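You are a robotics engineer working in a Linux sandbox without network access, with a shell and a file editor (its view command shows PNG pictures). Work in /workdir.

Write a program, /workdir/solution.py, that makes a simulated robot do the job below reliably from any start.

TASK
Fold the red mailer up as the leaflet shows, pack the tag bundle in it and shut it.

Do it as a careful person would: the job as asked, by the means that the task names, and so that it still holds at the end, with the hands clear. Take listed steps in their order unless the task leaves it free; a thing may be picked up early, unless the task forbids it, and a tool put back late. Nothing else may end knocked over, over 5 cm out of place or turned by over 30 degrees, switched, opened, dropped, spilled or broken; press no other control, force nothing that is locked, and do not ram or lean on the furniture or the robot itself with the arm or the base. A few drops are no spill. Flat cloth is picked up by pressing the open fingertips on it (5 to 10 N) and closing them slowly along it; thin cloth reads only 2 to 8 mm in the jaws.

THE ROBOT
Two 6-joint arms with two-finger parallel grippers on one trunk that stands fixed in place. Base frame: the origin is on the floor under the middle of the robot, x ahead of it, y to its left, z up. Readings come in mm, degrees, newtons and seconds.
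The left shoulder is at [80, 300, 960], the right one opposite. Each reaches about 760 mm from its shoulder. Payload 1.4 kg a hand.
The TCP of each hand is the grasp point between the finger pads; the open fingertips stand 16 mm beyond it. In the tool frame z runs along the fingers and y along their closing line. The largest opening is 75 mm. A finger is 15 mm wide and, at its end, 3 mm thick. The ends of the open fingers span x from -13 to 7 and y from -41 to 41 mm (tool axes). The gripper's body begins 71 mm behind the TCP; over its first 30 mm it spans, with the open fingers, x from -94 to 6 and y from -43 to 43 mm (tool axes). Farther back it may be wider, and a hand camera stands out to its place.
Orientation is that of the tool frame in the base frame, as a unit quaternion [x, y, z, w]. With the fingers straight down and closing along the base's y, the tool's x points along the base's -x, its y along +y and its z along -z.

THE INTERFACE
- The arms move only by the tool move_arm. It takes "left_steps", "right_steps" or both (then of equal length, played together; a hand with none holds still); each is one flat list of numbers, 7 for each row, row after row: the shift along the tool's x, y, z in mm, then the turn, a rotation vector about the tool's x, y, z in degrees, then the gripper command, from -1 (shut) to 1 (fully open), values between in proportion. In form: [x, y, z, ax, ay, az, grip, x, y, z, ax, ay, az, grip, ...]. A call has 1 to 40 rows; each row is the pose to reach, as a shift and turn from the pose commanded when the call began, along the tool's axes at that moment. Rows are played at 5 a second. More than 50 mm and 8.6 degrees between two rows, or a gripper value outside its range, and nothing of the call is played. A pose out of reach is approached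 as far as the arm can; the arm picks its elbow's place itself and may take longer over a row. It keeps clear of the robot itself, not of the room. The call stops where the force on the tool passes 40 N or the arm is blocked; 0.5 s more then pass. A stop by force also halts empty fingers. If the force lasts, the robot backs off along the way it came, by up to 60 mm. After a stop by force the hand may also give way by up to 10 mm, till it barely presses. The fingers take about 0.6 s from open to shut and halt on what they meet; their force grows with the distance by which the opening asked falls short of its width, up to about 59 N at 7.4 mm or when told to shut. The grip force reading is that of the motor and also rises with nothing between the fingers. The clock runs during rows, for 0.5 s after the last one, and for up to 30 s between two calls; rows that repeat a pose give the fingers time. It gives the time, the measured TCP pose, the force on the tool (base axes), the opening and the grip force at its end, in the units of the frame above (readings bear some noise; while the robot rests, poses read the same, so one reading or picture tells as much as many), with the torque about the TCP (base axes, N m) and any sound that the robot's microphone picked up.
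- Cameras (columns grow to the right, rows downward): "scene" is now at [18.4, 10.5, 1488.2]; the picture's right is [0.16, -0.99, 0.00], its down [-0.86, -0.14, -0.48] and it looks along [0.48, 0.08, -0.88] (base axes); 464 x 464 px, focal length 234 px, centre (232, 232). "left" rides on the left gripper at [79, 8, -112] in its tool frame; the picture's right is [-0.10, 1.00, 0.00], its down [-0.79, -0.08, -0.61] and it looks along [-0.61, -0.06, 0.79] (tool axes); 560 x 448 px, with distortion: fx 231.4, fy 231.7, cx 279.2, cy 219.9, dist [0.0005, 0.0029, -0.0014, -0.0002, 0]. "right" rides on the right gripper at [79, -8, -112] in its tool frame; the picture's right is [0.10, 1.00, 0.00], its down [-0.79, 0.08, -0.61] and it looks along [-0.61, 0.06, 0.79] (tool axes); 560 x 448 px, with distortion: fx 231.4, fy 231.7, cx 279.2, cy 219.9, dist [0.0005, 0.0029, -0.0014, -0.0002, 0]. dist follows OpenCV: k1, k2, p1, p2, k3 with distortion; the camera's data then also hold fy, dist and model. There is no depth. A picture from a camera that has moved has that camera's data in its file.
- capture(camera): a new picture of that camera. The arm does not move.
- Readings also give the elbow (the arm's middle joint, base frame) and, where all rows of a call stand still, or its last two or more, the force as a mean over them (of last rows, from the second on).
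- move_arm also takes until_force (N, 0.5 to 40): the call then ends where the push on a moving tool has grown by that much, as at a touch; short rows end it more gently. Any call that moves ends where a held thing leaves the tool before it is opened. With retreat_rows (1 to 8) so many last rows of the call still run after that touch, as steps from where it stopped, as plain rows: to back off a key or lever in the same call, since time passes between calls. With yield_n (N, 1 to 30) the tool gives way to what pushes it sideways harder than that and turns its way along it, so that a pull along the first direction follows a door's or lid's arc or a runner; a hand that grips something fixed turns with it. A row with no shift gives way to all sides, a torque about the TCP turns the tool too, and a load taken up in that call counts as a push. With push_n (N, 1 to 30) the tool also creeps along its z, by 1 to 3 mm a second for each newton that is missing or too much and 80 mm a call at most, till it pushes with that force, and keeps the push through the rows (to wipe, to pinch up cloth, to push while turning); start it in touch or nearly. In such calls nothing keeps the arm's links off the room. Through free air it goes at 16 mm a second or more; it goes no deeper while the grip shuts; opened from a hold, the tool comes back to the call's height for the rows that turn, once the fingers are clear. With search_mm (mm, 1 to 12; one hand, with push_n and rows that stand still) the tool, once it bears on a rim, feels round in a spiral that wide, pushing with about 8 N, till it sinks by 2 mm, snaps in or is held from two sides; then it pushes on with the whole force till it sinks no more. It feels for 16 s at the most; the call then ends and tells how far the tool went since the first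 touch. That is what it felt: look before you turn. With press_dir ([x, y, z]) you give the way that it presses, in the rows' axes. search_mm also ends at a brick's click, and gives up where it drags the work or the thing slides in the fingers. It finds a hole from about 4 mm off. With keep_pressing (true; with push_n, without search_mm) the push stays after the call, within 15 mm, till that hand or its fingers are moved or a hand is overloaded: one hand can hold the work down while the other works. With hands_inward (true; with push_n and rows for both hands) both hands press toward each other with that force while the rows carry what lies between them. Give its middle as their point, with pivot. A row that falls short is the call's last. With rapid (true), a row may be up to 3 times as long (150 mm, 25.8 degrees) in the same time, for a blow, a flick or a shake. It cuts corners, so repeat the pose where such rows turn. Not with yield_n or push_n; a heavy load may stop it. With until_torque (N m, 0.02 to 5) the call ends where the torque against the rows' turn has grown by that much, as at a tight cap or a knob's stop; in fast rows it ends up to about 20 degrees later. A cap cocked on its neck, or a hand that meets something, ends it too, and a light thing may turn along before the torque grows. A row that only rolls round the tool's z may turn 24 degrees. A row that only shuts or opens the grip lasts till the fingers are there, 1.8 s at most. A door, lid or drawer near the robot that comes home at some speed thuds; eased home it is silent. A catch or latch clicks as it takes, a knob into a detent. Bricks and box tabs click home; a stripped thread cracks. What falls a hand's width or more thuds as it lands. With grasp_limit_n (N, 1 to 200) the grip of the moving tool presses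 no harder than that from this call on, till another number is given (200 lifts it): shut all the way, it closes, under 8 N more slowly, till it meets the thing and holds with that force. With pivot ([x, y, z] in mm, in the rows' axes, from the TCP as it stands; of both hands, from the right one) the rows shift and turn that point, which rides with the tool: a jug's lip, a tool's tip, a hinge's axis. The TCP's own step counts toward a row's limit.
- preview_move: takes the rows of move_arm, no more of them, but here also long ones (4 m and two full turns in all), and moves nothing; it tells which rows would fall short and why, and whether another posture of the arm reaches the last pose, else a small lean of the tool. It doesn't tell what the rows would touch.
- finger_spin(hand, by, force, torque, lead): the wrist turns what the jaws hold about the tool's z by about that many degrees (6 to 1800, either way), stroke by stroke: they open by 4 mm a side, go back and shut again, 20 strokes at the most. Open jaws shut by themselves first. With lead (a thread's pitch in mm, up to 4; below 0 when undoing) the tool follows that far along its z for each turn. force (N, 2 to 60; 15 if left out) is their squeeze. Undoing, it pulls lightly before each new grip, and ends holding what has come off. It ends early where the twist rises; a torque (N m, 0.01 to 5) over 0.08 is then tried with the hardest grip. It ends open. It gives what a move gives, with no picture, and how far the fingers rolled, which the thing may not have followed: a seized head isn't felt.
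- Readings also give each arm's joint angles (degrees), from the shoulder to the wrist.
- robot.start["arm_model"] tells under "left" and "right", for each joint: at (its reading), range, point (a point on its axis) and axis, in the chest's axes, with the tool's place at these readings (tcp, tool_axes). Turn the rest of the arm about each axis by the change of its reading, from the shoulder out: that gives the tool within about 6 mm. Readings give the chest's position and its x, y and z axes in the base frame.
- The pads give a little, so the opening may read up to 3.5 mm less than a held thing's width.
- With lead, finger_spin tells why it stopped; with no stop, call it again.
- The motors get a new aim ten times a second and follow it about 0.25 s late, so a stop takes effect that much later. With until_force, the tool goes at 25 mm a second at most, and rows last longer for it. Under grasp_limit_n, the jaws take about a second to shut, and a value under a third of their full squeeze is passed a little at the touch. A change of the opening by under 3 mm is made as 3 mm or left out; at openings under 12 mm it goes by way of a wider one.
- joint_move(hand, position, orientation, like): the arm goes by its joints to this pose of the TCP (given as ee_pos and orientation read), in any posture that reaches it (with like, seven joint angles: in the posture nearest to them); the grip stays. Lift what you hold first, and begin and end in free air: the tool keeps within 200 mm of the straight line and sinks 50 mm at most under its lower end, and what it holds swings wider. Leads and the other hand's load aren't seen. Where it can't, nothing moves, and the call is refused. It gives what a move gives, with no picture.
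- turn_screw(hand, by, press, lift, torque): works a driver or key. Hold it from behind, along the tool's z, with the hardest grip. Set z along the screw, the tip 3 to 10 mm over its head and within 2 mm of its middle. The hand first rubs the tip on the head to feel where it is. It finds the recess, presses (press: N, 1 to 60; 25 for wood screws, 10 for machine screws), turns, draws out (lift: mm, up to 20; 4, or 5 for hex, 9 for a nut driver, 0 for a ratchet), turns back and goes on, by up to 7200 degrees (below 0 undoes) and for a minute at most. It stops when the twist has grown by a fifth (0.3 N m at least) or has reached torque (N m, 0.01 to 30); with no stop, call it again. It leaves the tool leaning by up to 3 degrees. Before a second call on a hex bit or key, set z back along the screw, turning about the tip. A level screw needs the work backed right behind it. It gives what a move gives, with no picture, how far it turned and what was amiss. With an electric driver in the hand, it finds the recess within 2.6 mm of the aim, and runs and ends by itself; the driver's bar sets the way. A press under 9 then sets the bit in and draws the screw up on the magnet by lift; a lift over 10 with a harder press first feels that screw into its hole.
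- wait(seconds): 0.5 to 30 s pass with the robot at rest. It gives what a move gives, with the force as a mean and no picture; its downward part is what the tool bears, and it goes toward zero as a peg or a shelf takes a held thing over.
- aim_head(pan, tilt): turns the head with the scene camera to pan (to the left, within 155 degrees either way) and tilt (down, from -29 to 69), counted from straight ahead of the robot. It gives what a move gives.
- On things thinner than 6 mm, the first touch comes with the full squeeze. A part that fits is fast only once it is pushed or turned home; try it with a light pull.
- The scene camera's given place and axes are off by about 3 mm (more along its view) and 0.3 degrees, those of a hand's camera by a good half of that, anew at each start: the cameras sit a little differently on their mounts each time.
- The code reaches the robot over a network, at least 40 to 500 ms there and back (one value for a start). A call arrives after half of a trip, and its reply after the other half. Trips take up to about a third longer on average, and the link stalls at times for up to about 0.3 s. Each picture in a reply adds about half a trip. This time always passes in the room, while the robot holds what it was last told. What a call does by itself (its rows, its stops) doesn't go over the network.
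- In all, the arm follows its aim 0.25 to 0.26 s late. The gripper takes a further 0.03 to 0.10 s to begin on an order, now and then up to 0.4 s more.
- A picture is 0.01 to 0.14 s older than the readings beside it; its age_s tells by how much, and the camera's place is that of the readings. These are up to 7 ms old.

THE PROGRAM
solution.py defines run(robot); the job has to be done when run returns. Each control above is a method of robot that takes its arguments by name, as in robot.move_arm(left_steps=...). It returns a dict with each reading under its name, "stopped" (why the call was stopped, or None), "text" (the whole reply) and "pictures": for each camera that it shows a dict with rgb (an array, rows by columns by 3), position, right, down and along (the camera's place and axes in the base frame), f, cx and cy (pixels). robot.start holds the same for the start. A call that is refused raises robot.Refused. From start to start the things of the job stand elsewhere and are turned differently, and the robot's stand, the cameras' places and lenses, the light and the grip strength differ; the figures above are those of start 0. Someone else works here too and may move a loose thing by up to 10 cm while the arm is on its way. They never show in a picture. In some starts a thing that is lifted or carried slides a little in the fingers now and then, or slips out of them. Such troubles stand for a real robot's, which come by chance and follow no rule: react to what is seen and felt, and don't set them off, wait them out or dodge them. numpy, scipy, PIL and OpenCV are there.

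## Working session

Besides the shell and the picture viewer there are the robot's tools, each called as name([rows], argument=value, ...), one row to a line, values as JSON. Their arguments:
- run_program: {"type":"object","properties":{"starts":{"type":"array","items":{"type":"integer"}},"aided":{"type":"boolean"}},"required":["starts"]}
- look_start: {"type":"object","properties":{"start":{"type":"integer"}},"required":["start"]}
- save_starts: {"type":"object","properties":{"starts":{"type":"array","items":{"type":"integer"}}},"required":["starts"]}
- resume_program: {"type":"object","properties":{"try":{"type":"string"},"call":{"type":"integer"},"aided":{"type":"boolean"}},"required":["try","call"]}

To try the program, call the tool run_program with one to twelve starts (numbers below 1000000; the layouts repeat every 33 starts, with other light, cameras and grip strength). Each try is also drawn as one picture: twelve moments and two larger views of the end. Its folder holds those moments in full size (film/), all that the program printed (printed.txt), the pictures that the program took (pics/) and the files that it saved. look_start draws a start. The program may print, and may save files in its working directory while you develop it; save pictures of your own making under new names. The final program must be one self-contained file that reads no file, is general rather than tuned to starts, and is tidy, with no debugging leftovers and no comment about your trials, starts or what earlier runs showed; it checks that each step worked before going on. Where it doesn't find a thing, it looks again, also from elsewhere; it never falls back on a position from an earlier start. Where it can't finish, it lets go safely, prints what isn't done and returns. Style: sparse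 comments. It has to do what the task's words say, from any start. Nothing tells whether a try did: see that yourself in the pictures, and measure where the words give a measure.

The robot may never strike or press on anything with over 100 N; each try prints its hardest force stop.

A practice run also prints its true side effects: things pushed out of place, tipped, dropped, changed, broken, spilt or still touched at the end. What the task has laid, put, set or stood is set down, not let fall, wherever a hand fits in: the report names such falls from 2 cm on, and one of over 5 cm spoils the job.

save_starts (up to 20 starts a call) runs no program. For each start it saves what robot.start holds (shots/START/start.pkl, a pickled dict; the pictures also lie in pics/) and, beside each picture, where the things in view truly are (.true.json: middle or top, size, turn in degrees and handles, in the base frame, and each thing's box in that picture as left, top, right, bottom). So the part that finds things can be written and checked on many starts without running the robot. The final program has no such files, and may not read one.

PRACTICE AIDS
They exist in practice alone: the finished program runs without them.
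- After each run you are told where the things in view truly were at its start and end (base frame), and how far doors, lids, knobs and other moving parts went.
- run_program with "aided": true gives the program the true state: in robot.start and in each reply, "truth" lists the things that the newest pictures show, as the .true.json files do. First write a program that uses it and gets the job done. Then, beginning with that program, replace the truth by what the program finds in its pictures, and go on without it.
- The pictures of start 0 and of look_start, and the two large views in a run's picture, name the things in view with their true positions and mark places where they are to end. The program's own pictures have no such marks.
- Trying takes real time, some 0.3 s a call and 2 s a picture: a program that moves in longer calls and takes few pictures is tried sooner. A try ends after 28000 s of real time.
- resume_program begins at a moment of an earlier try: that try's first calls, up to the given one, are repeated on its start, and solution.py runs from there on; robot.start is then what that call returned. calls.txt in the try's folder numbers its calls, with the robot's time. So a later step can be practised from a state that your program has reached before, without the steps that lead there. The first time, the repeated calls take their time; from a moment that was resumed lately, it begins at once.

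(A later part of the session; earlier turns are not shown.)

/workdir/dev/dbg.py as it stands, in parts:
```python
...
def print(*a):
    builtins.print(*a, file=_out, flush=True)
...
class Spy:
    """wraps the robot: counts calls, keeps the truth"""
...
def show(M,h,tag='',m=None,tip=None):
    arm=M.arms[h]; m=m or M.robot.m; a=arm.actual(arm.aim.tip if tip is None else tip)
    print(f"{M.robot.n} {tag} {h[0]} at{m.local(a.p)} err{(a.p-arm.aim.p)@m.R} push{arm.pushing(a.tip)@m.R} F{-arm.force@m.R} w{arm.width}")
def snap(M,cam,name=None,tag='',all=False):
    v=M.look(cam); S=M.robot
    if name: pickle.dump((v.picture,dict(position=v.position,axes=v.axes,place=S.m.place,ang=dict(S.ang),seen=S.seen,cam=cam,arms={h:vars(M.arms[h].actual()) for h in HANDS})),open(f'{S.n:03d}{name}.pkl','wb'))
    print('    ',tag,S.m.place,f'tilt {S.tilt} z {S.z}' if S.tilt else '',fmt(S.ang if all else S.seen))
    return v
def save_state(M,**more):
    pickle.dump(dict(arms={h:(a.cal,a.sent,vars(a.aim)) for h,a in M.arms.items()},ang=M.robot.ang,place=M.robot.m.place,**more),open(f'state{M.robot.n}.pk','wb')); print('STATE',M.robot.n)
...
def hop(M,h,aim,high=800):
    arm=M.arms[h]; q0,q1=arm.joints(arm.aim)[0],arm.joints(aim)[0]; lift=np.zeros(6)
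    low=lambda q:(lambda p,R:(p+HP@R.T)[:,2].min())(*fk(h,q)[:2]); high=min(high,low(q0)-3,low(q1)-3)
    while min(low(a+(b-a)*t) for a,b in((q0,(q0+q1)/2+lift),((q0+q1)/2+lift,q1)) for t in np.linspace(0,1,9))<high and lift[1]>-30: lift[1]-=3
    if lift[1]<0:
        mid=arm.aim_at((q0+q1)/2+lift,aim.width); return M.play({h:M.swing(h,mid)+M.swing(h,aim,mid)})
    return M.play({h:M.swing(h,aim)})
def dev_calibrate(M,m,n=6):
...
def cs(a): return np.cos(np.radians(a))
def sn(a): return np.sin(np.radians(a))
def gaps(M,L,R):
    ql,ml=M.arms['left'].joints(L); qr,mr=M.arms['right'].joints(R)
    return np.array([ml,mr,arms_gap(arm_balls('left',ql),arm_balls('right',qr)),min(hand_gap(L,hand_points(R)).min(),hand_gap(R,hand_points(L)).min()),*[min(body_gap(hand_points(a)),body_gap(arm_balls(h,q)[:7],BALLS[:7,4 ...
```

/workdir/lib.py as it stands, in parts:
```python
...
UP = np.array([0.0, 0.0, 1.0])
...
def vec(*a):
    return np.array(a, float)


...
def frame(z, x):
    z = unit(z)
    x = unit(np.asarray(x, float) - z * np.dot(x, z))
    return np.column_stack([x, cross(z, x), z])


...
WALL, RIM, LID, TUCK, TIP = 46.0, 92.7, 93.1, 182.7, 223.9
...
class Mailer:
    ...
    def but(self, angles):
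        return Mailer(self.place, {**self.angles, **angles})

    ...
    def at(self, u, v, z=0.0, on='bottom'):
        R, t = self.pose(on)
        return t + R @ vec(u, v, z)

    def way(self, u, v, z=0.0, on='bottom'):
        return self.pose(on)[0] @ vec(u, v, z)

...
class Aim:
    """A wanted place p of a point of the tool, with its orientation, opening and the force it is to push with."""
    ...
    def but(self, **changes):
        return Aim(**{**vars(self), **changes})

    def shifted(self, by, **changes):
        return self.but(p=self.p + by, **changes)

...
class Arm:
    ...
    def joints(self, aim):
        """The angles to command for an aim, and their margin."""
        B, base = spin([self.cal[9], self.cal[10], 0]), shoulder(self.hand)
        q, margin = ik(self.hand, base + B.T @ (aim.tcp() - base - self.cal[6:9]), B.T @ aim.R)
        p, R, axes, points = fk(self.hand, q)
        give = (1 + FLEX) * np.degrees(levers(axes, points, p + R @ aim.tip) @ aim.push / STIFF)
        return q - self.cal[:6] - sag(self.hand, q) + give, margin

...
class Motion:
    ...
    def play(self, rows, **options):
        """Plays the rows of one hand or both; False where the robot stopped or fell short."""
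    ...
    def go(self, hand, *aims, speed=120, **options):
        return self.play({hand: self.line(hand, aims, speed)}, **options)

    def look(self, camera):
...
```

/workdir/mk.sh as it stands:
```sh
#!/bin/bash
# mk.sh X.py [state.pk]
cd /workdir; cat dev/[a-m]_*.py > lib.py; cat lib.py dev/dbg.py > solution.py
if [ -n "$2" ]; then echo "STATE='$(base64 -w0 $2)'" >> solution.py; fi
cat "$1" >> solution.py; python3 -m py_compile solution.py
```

```bash
cd /workdir
cat > dev/e7.py <<'E'
def hold(M,h,u,v,z,N=22):
    m=M.robot.m; H=Aim(m.at(u,v,1.6),frame(m.way(*z),m.way(0,-1) if abs(z[0])>abs(z[1]) else vec(-1,0,0)),0); H.tip=vec(0,2.7*np.sign(H.R[2,1])*-1,16)
    print('hold',M.arms[h].joints(H))
    hop(M,h,H.shifted(UP*40)); M.go(h,H.shifted(UP*3),H.but(push=-UP*4),H.but(push=-UP*N),speed=40); show(M,h,'hold'); return H
def run(robot):
    S=Spy(robot); M=Motion(S); M.look('scene'); m=S.m
    dev_calibrate(M,m); save_state(M)
    H=hold(M,'right',0,-15,(0,0.9,-1),20)
    for lean,F,step in ((10,3,2),(10,3,5),(4,3,5),(4,2,3),(10,5,5),(4,5,8),(18,3,3),(10,3,10)):
        m=S.m
        RR=frame(m.way(0,-sn(lean),-cs(lean)),vec(-1,0,0)); s=np.sign(RR[:,1]@m.way(0,1)); w=70; tip=vec(1,s*35,16); h0=2.7*sn(lean)
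        def arc(z,f,out=0): return Aim(m.at(0,TIP-z*z/310+out,z+h0),RR,w,m.way(0,-f*cs(z/2.2),-f*sn(z/2.2)),tip)
        A=arc(0,0,6)
        if lean==10 and step==2: print(gaps(M,H,A)); hop(M,'left',A.shifted(UP*40))
        M.go('left',A.shifted(UP*40),A.shifted(UP*3),speed=80); M.go('left',A.but(push=-UP*2),arc(0,0).but(push=m.way(0,-2,-2)),arc(0,0).but(push=m.way(0,-F,-1.5)),speed=20); show(M,'left',f'edge {lean,F,step}')
        M.play({'left':[arc(z,F) for z in np.arange(0,30.1,step)]}); show(M,'left','up'); snap(M,'left',None)
        M.go('left',arc(30,0),arc(30,0,15))
E
./mk.sh dev/e7.py
```

```text
(no output)
```

run_program(starts=[32], aided=true)

```text
start 32: the program ran to its end; ended at 127 s after 71 calls; force stops 0; side effects: tag mailer is still touched; picture: runs/023_start32/film.png
truly, at the start (base frame, mm): red mailer middle [454.0, 115.0, 741.0], turned 7.0 degrees; tag bundle middle [408.0, -133.0, 751.0], turned -107.0 degrees; red mailer inside top [453.0, 119.0, 742.0], turned 7.0 degrees; red mailer left lid wing middle [348.0, 242.0, 741.0], turned to 0.0 degrees (shut 90.0, open 0.0); red mailer left back ear middle [348.0, 170.0, 741.0], turned to 0.0 degrees (shut 90.0, open 0.0); red mailer lid middle [437.0, 252.0, 741.0], turned to -0.0 degrees (shut 90.0, open 0.0); red mailer back wall middle [445.0, 184.0, 741.0], turned to -0.0 degrees (shut 90.0, open 0.0); red mailer tuck flap middle [429.0, 316.0, 741.0], turned to -0.0 degrees (shut 90.0, open 0.0); red mailer left outer wall middle [350.0, 102.0, 741.0], turned to -0.0 degrees (shut 90.0, open 0.0); red mailer left wall top middle [325.0, 99.0, 741.0], turned to -0.0 degrees (shut 90.0, open 0.0); red mailer left inner wall middle [300.0,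 96.0, 741.0], turned to 0.0 degrees (shut 90.0, open 0.0); red mailer right lid wing middle [525.0, 264.0, 741.0], turned to 0.0 degrees (shut 90.0, open 0.0); red mailer right back ear middle [543.0, 194.0, 741.0], turned to 0.0 degrees (shut 90.0, open 0.0); red mailer left front ear middle [365.0, 36.0, 741.0], turned to -0.0 degrees (shut 90.0, open 0.0); red mailer front wall middle [463.0, 46.0, 741.0], turned to 0.0 degrees (shut 90.0, open 0.0); red mailer right outer wall middle [558.0, 128.0, 741.0], turned to -0.0 degrees (shut 90.0, open 0.0)
truly, at the end (base frame, mm): red mailer middle [454.0, 115.0, 741.0], turned 7.0 degrees; tag bundle middle [408.0, -133.0, 751.0], turned -107.0 degrees; red mailer inside top [454.0, 119.0, 742.0], turned 7.0 degrees; red mailer front wall middle [463.0, 46.0, 741.0], turned to 0.1 degrees (shut 90.0, open 0.0); red mailer tuck flap middle [429.0, 316.0, 741.0], turned to 0.9 degrees (shut 90.0, open 0.0); red mailer lid middle [437.0, 252.0, 741.0], turned to -0.3 degrees (shut 90.0, open 0.0); red mailer back wall middle [445.0, 184.0, 741.0], turned to 0.2 degrees (shut 90.0, open 0.0); red mailer left front ear middle [366.0, 35.0, 741.0], turned to 0.0 degrees (shut 90.0, open 0.0); red mailer left outer wall middle [350.0, 102.0, 741.0], turned to 0.0 degrees (shut 90.0, open 0.0); red mailer right front ear middle [560.0, 60.0, 741.0], turned to 0.0 degrees (shut 90.0, open 0.0); red mailer right outer wall middle [558.0, 128.0, 741.0], turned to 0.0 degrees (shut 90.0, open 0.0); red mailer left lid wing middle [348.0, 242.0, 741.0], turned to -0.0 degrees (shut 90.0, open 0.0); red mailer right lid wing middle [525.0, 264.0, 741.0], turned to 0.0 degrees (shut 90.0, open 0.0); red mailer left wall top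 middle [325.0, 99.0, 741.0], turned to 0.0 degrees (shut 90.0, open 0.0); red mailer left back ear middle [349.0, 170.0, 741.0], turned to 0.0 degrees (shut 90.0, open 0.0); red mailer right back ear middle [543.0, 194.0, 741.0], turned to 0.0 degrees (shut 90.0, open 0.0)
truly, parts that move: red mailer left lid wing turns from 90 (shut) to 0 (open) degrees: 0 at the start, 0 to 0 on the way, -0 at the end; red mailer left back ear turns from 90 (shut) to 0 (open) degrees: 0 at the start, 0 to 0 on the way, 0 at the end; red mailer lid turns from 90 (shut) to 0 (open) degrees: -0 at the start, -0.3 to 5.7 on the way, -0.3 at the end; red mailer back wall turns from 90 (shut) to 0 (open) degrees: -0 at the start, -0 to 5.2 on the way, 0.2 at the end; red mailer tuck flap turns from 90 (shut) to 0 (open) degrees: -0 at the start, -0 to 1.2 on the way, 0.9 at the end; red mailer left outer wall turns from 90 (shut) to 0 (open) degrees: -0 at the start, -0 to -0 on the way, 0 at the end; red mailer left wall top turns from 90 (shut) to 0 (open) degrees: -0 at the start, -0 to -0 on the way, 0 at the end; red mailer left inner wall turns from 90 (shut) to 0 (open) degrees: 0 at the start, 0 to 0 on the way, -0 at the end
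```

```bash
cd /workdir && ./o | grep -v sight | cut -c1-220
```

```text
runs/023_start32
left [0.43, 0.38, 0.66, -1.43, 1.52, -1.58, -2.4, -2.59, 0.35, -0.07, -1.15, -0.67, 0.13, -0.91, 0.06, -0.08, 0.0]
right [0.35, 0.12, 0.66, -0.58, 0.98, 1.05, 0.9, 0.86, -1.73, 0.09, -0.96, 0.73, 1.31, -1.73, 0.04, -0.04, -0.04]
STATE 28
hold (array([31.7, 73.4, 50.9, 34.7, 51.1, 36.4]), np.float64(14.00789977086012))
30 hold r at[ -2.2 -14.8   1.5] err[-1.9  0.1 -0.1] push[ -0.3  -0.8 -20.7] F[ -1.3   0.4 -17.8] w0.0
[ -28.1 -115.9  -10.5  129.1  179.9  105.3]
33 edge (10, 3, 2) l at[  0.3 224.4   0.3] err[ 0.4  0.4 -0.2] push[-0.1 -3.5 -1.4] F[-3.9 -3.8 -3. ] w70.3
34 up l at[  0.2 214.2  28. ] err[ 0.4 -6.8 -2.5] push[ 0.2 -0.7  3.4] F[ 0.1 -0.   2.2] w70.0
      [454.  115.    7.2]  
38 edge (10, 3, 5) l at[ -0.1 224.3  -0. ] err[-0.1  0.4 -0.5] push[ 0.1 -3.4 -0.5] F[-0.1 -3.8 -1.3] w70.3
39 up l at[  0.2 214.9  28.1] err[ 0.2 -6.1 -2.3] push[ 0.7 -0.7  3.8] F[-1.1 -0.5  3.5] w70.0
      [454.  115.    7.2]  
43 edge (4, 3, 5) l at[  0.6 224.4  -0.3] err[ 0.6  0.5 -0.5] push[-0.4 -3.4 -0.8] F[-2.1 -1.8 -1.7] w70.3
44 up l at[  0.5 222.5  27.6] err[ 0.4  1.6 -2.6] push[ 0.  -3.9  4. ] F[-1.  -1.9  1.5] w70.3
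      [454.  115.    7.2]  lid=5 back=5
48 edge (4, 2, 3) l at[  0.3 224.5  -0.4] err[ 0.3  0.6 -0.6] push[-0.2 -2.2 -0.5] F[-0.6 -2.6 -1.1] w70.3
49 up l at[  0.1 222.3  27.1] err[ 0.2  1.4 -3.1] push[-0.2 -2.6  4.5] F[-0.2 -2.6  1.7] w70.3
      [454.  115.    7.2]  lid=5 back=5
53 edge (10, 5, 5) l at[  0.2 224.6   0.6] err[0.2 0.7 0.1] push[-0.1 -5.4 -1.6] F[ 0.5 -5.  -0.1] w70.3
54 up l at[  0.2 222.5  27.3] err[ 0.1  1.5 -3.2] push[ 0.  -5.4  4. ] F[-4.2 -4.1  1.7] w70.3
      [454.  115.    7.2]  tuck=1 lid=6 back=4
58 edge (4, 5, 8) l at[  0.2 224.6   0.5] err[0.2 0.7 0.3] push[ 0.2 -5.4 -1.6] F[ 4.2 -3.6  0.5] w70.3
59 up l at[  0.2 223.5  21.7] err[ 0.2  1.4 -2.5] push[ 0.4 -5.8  3.7] F[ 0.1 -4.8  1.1] w70.3
      [454.  114.9   7.2]  tuck=1 lid=4 back=4
63 edge (18, 3, 3) l at[ -0.4 224.5   1.2] err[-0.4  0.6  0.4] push[ 0.2 -3.4 -1.9] F[ 4.9 -2.2 -0.8] w70.3
64 up l at[ -0.5 215.4  28.4] err[-0.5 -5.6 -2.4] push[1.  0.  5.2] F[-0.5 -0.6  1.4] w70.0
      [454.  115.    7.2]  
68 edge (10, 3, 10) l at[  0.5 224.4   0. ] err[ 0.5  0.5 -0.4] push[-0.  -3.2 -0.6] F[ 5.6 -3.1 -2. ] w70.3
69 up l at[  0.5 222.4  28.2] err[ 0.3  1.3 -2.3] push[ 0.2 -3.2  3.4] F[ 0.2 -1.7  2.3] w70.3
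      [454.  114.9   7.2]  lid=5 back=5
```

```bash
cd /workdir; ls; wc -l dev/*.py
```

```text
__pycache__
dev
lib.py
mk.sh
o
pics
runs
sheet.py
shots
solution.py
start0
tab.py
v
  115 dev/a_kin.py
   82 dev/b_model.py
  105 dev/c_view.py
  166 dev/d_arm.py
   97 dev/dbg.py
   28 dev/e5.py
   23 dev/e6.py
   17 dev/e7.py
   64 dev/e_room.py
   17 dev/edges.py
   24 dev/fitb.py
   30 dev/fitc.py
   60 dev/mosaic.py
   16 dev/ortho.py
   15 dev/vis0.py
  859 total
```

```bash
cd /workdir; cat dev/a_kin.py dev/b_model.py dev/c_view.py
```

```text
import cv2
import numpy as np
from scipy.ndimage import map_coordinates
from scipy.optimize import least_squares
from scipy.spatial import ConvexHull
from scipy.spatial.transform import Rotation

HANDS = ('left', 'right')
SIGN = {'left': 1.0, 'right': -1.0}
OTHER = {'left': 'right', 'right': 'left'}
TABLE = 740.0
UP = np.array([0.0, 0.0, 1.0])

# ---------------------------------------------------------------- arms

LIMITS = np.array([[-148, 173], [-88, 118], [2, 175], [-88, 88], [2, 178], [-118, 118]], float)
ZERO = np.array([0, 0, 13.77, -13.77, 90, 0])
UPPER, FORE, LINK = 264.0, 252.25, 74.0
WRIST = np.array([-44.0, 0.0, -166.3])
STIFF = np.array([340, 430, 300, 18, 18, 16.0])  # N m / rad
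FLEX = 0.2  # share of a joint's give that its motor doesn't read
# joint offsets, shoulder shift and tilt, camera shift and turn
CAL_MEAN = np.array([0, 0.25, 0.1, 0, 0, 0, 0, 0, -1.5, 0.1, -0.85, 0, 0, 0, 0, 0, 0])
CAL_SD = np.array([0.5, 0.5, 0.5, 2.5, 2.5, 2.5, 12, 8, 3, 0.3, 0.4, 1.5, 1.5, 2, 0.2, 0.2, 0.2])


def vec(*a):
    return np.array(a, float)


def unit(v):
    v = np.asarray(v, float)
    return v / np.linalg.norm(v)


def cross(a, b):
    return np.array([a[1] * b[2] - a[2] * b[1], a[2] * b[0] - a[0] * b[2], a[0] * b[1] - a[1] * b[0]])


def spin(degrees):
    return cv2.Rodrigues(np.radians(np.asarray(degrees, float)))[0]


def rotvec(R):
    return Rotation.from_matrix(R).as_rotvec(degrees=True)


def frame(z, x):
    z = unit(z)
    x = unit(np.asarray(x, float) - z * np.dot(x, z))
    return np.column_stack([x, cross(z, x), z])


def wrap(degrees):
    return (degrees + 180) % 360 - 180


def shoulder(hand):
    return vec(60, 300 * SIGN[hand], 960)


def ik(hand, p, R):
    """Joint angles of a TCP pose, and by how many degrees they stay inside their ranges."""
    s = SIGN[hand]
    w = p + R @ WRIST - shoulder(hand)
    a = np.arctan2(w[1], w[0])
    out, side = vec(np.cos(a), np.sin(a), 0), vec(-np.sin(a), np.cos(a), 0)
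    z = R[:, 2]
    pitch = np.arctan2(z @ out, z[2]) % (2 * np.pi)
    r, h = np.hypot(w[0], w[1]) - 20 - LINK * np.sin(pitch), w[2] - LINK * np.cos(pitch)
    d = np.hypot(r, h)
    elbow = np.arccos(np.clip((d * d - UPPER ** 2 - FORE ** 2) / (2 * UPPER * FORE), -1, 1))
    lift = np.arctan2(r, h) - np.arctan2(FORE * np.sin(elbow), UPPER + FORE * np.cos(elbow))
    x0 = out * np.cos(pitch) - UP * np.sin(pitch)
    roll = np.arctan2(cross(x0, R[:, 0]) @ z, x0 @ R[:, 0])
    yaw = np.arcsin(np.clip(z @ side, -1, 1))
    q = np.degrees([-s * a, lift, elbow, pitch - lift - elbow, s * yaw, -s * roll]) + ZERO
    return q, min((q - LIMITS[:, 0]).min(), (LIMITS[:, 1] - q).min(), (UPPER + FORE - d) / 2)


def fk(hand, q):
    """TCP pose at the joint angles q, with each joint's axis and a point on it."""
    s = SIGN[hand]
    q = np.radians(q - ZERO)
    a = -s * q[0]
    out, side = vec(np.cos(a), np.sin(a), 0), vec(-np.sin(a), np.cos(a), 0)
    way = [out * np.sin(t) + UP * np.cos(t) for t in np.cumsum(q[1:4])]
    points = np.cumsum([shoulder(hand), 20 * out, UPPER * way[0], FORE * way[1], LINK * way[2], 0 * UP], axis=0)
    x0 = cross(side, way[2])
    z = way[2] * np.cos(q[4]) + side * np.sin(s * q[4])
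    x = x0 * np.cos(q[5]) - s * cross(z, x0) * np.sin(q[5])
    R = np.column_stack([x, cross(z, x), z])
    return points[5] - R @ WRIST, R, np.array([-s * UP, side, side, side, -s * x0, -s * z]), points


def levers(axes, points, at):
    """Joint torques (N m) for each newton at a point."""
    return np.cross(axes, at - points) / 1000


def sag(hand, q):
    p, R, axes, points = fk(hand, q)
    torque = np.zeros(6)
    for centre, mass, n in (((points[1] + points[2]) / 2, 1.4, 2), ((points[2] + points[3]) / 2, 1.0, 3),
                            ((points[3] + points[4]) / 2, 0.45, 4), (points[4] + 20 * R[:, 2], 0.4, 5),
                            (p + R @ vec(-35, 0, -95), 0.6, 6)):
        torque[:n] -= 9.81 * mass * levers(axes[:n], points[:n], centre)[:, 2]
    return FLEX * np.degrees(torque / STIFF)


def true_pose(hand, cal, q):
    """Where the tool truly is, q being the read angles with their unread give added."""
    p, R = fk(hand, q + cal[:6])[:2]
    B = spin([cal[9], cal[10], 0])
    return shoulder(hand) + cal[6:9] + B @ (p - shoulder(hand)), B @ R


# ---------------------------------------------------------------- the mailer
# Its frame: origin on the table under the middle of the bottom, u along the box, v toward the lid, z up.

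CARD = 1.6
SIDE, TOP, INNER, END = 80.8, 127.8, 132.55, 178.0
WALL, RIM, LID, TUCK, TIP = 46.0, 92.7, 93.1, 182.7, 223.9
EAR, WING = 78.4, 72.4


def both_sides(half):
    return half + [(-u, v) for u, v in half[::-1] if u]


def build_panels():
    """name: (parent, point on the crease, its direction, outline when flat)."""
    notch = [(0, -82), (5.5, -83.4), (9.3, -87), (10.8, -RIM)]
    ear = [(EAR, 47.8), (116, 47.8), (120.1, 52), (120.1, 75.3), (95.2, 90.2), (EAR, 91.2)]
    wing = [(WING, 95), (81.4, 96.7), (92.4, 104.8), (102.8, 118.1), (111.2, 132.9), (111.2, 164.2), (WING, 177.8)]
    tuck = [(68.3, TUCK), (68.3, 203.4), (66, 213), (57.6, 221.2), (48.5, TIP)]
    panels = {
        'bottom': (None, None, None, both_sides([(SIDE, -WALL), (SIDE, WALL)])),
        'front': ('bottom', (0, -WALL), (-1, 0), both_sides(notch + [(EAR, -RIM), (EAR, -WALL)])),
        'back': ('bottom', (0, WALL), (1, 0), both_sides([(EAR, WALL), (EAR, LID)])),
        'lid': ('back', (0, LID), (1, 0), both_sides([(WING, LID), (WING, TUCK)])),
        'tuck': ('lid', (0, TUCK), (1, 0), both_sides(tuck)),
    }
    for s in (-1, 1):
        for name, parent, u, outline in (
                ('outer', 'bottom', SIDE, [(SIDE, -46.4), (TOP, -46.4), (TOP, 46.4), (SIDE, 46.4)]),
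                ('top', ('outer', s), TOP, [(TOP, -43.8), (INNER, -43.5), (INNER, 43.5), (TOP, 43.8)]),
                ('inner', ('top', s), INNER, [(INNER, -43.5), (END, -40.7), (END, 40.7), (INNER, 43.5)]),
                ('front ear', 'front', EAR, [(u, -v) for u, v in ear[::-1]]),
                ('back ear', 'back', EAR, ear),
                ('wing', 'lid', WING, wing)):
            panels[name, s] = (parent, (s * u, 0), (0, -s), [(s * u, v) for u, v in outline[::s]])
    return panels


PANELS = build_panels()
CREASES = [name for name in PANELS if name != 'bottom']


class Mailer:
    """Where the mailer stands and how far each crease is folded."""

    def __init__(self, place, angles=None):
        self.place = np.array(place, float)  # x, y, turn of u
        self.angles = {**dict.fromkeys(CREASES, 0.0), **(angles or {})}
        self.R = spin([0, 0, self.place[2]])
        self.origin = vec(self.place[0], self.place[1], TABLE)
        self.poses = {'bottom': (self.R, self.origin)}

    def but(self, angles):
        return Mailer(self.place, {**self.angles, **angles})

    def pose(self, name):
        if name not in self.poses:
            parent, at, axis, _ = PANELS[name]
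            R, t = self.pose(parent)
            Q, at = spin(vec(*axis, 0) * self.angles[name]), vec(*at, CARD / 2)
            self.poses[name] = R @ Q, t + R @ (at - Q @ at)
        return self.poses[name]

    def at(self, u, v, z=0.0, on='bottom'):
        R, t = self.pose(on)
        return t + R @ vec(u, v, z)

    def way(self, u, v, z=0.0, on='bottom'):
        return self.pose(on)[0] @ vec(u, v, z)

    def local(self, p, on='bottom'):
        R, t = self.pose(on)
        return (p - t) @ R

    def corners(self, name):
        R, t = self.pose(name)
        return OUTLINES[name] @ R.T + t


OUTLINES = {name: np.array([(u, v, CARD / 2) for u, v in panel[3]]) for name, panel in PANELS.items()}


# ---------------------------------------------------------------- pictures

class View:
    """A picture with the place of its camera."""

    def __init__(self, picture, position=None, axes=None):
        self.picture = picture
        self.rgb = picture['rgb'].astype(np.float32)
        u, _, vt = np.linalg.svd(np.column_stack([picture[k] for k in ('right', 'down', 'along')]))
        self.position = np.array(picture['position'], float) if position is None else position
        self.axes = u @ vt if axes is None else axes
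        self.focal = vec(picture['f'], picture.get('fy', picture['f']))
        self.centre = vec(picture['cx'], picture['cy'])
        self.dist = picture.get('dist', np.zeros(5))

    def project(self, points, nudge=None):
        position, axes = self.nudged(nudge)
        c = (points - position) @ axes
        z = np.where(c[..., 2] > 15, c[..., 2], np.nan)
        x, y = c[..., 0] / z, c[..., 1] / z
        k1, k2, p1, p2, k3 = self.dist
        r2 = np.minimum(x * x + y * y, 4)
        k = 1 + r2 * (k1 + r2 * (k2 + r2 * k3))
        xy = np.stack([x * k + 2 * p1 * x * y + p2 * (r2 + 2 * x * x), y * k + p1 * (r2 + 2 * y * y) + 2 * p2 * x * y], -1)
        return xy * self.focal + self.centre

    def nudged(self, nudge):
        if nudge is None:
            return self.position, self.axes
        return self.position + nudge[:3], spin(nudge[3:]) @ self.axes

    def inside(self, px, margin=4):
        h, w = self.rgb.shape[:2]
        return (px[..., 0] > margin) & (px[..., 0] < w - margin) & (px[..., 1] > margin) & (px[..., 1] < h - margin)


def sample(image, px):
    return map_coordinates(image, [px[..., 1], px[..., 0]], order=1, mode='nearest')


def edge_points(step=3.5):
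    """Points along each panel's outline: panel, point, outward normal, and whether another panel joins there."""
    rows = []
    for k, (name, outline) in enumerate(OUTLINES.items()):
        for a, b in zip(outline, np.roll(outline, -1, axis=0)):
            length = np.linalg.norm(b - a)
            n = cross(b - a, UP) / length
            count = int(length / step)
            for t in (np.arange(count) + 0.5) / max(count, 1):
                p = a + (b - a) * t
                if abs(p[0]) > END - 1 and abs(p[1]) < 12:
                    continue
                near = [max(cv2.pointPolygonTest(o[:, :2].astype(np.float32), tuple((p + n * d)[:2]), False)
                            for other, o in OUTLINES.items() if other != name) >= 0 for d in (0.5, 5)]
                rows.append([k, *p, *n, near[0], near[1]])
    rows = np.array(rows)
    return rows[:, 0].astype(int), rows[:, 1:4], rows[:, 4:7], rows[:, 7] > 0, rows[:, 8] > 0


EDGE_PANEL, EDGE_POINT, EDGE_NORMAL, EDGE_JOINED, EDGE_NEAR = edge_points()


def peak(score):
    """Place of each row's highest score, between samples."""
    i, k = np.arange(len(score)), score.argmax(1).clip(1, score.shape[1] - 2)
    a, b, c = score[i, k - 1], score[i, k], score[i, k + 1]
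    return k + np.clip(0.5 * (a - c) / np.minimum(a - 2 * b + c, -1e-3), -1, 1), np.where(np.minimum(a, c) > 0, b, 0)


def outline_edges(view, mailer, nudge, reach):
    """Where the flat blank's outline shows in a picture: points, pixels found and normals there."""
    free = ~EDGE_JOINED & ~EDGE_NEAR
    P, N = EDGE_POINT[free] @ mailer.R.T + mailer.origin, EDGE_NORMAL[free] @ mailer.R.T
    P[:, 2] += np.where(((view.nudged(nudge)[0] - P) * N).sum(1) > 0, -CARD / 2, CARD / 2)
    px = view.project(P, nudge)
    along = view.project(P + np.cross(UP, N), nudge) - px
    n = np.column_stack([along[:, 1], -along[:, 0]]) / np.linalg.norm(along, axis=1)[:, None]
    n *= np.sign((n * (view.project(P + N, nudge) - px)).sum(1))[:, None]
    ok = view.inside(px) & np.isfinite(n[:, 0])
    P, px, n = P[ok], px[ok], n[ok]
    s = np.arange(-reach - 4, reach + 4.1, 0.5)
    line = px[:, None] + s[:, None] * n[:, None]
    r, g = sample(view.rgb[..., 0], line), sample(cv2.GaussianBlur(view.rgb[..., 1], (0, 0), 0.5), line)
    red = r > 1.8 * g + 4
    k, strength = peak((g[:, 10:-6] - g[:, 6:-10]) * red[:, :-16] * ~red[:, 16:])
    good = strength > 12
    return P[good], (px + (0.5 * k - reach)[:, None] * n)[good], n[good]


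def camera_from_blank(view, mailer, reaches=(24, 16, 9, 4, 2)):
    """The camera's true place as the flat blank shows it, or None."""
    nudge = np.zeros(6)
    for reach in reaches:
        P, found, n = outline_edges(view, mailer, nudge, reach)
        if len(P) < 60:
            return None
        fit = least_squares(lambda x: np.r_[((view.project(P, x) - found) * n).sum(1), x[:3] / 30, x[3:] / 10],
                            nudge, loss='cauchy', f_scale=max(reach / 5, 0.5))
        nudge = fit.x
    spread = np.sqrt(np.diag(np.linalg.inv(fit.jac.T @ fit.jac)))
    if np.median(np.abs(fit.fun)) > 0.3 or spread[:3].max() > 4:
        return None
    return view.nudged(nudge)
```

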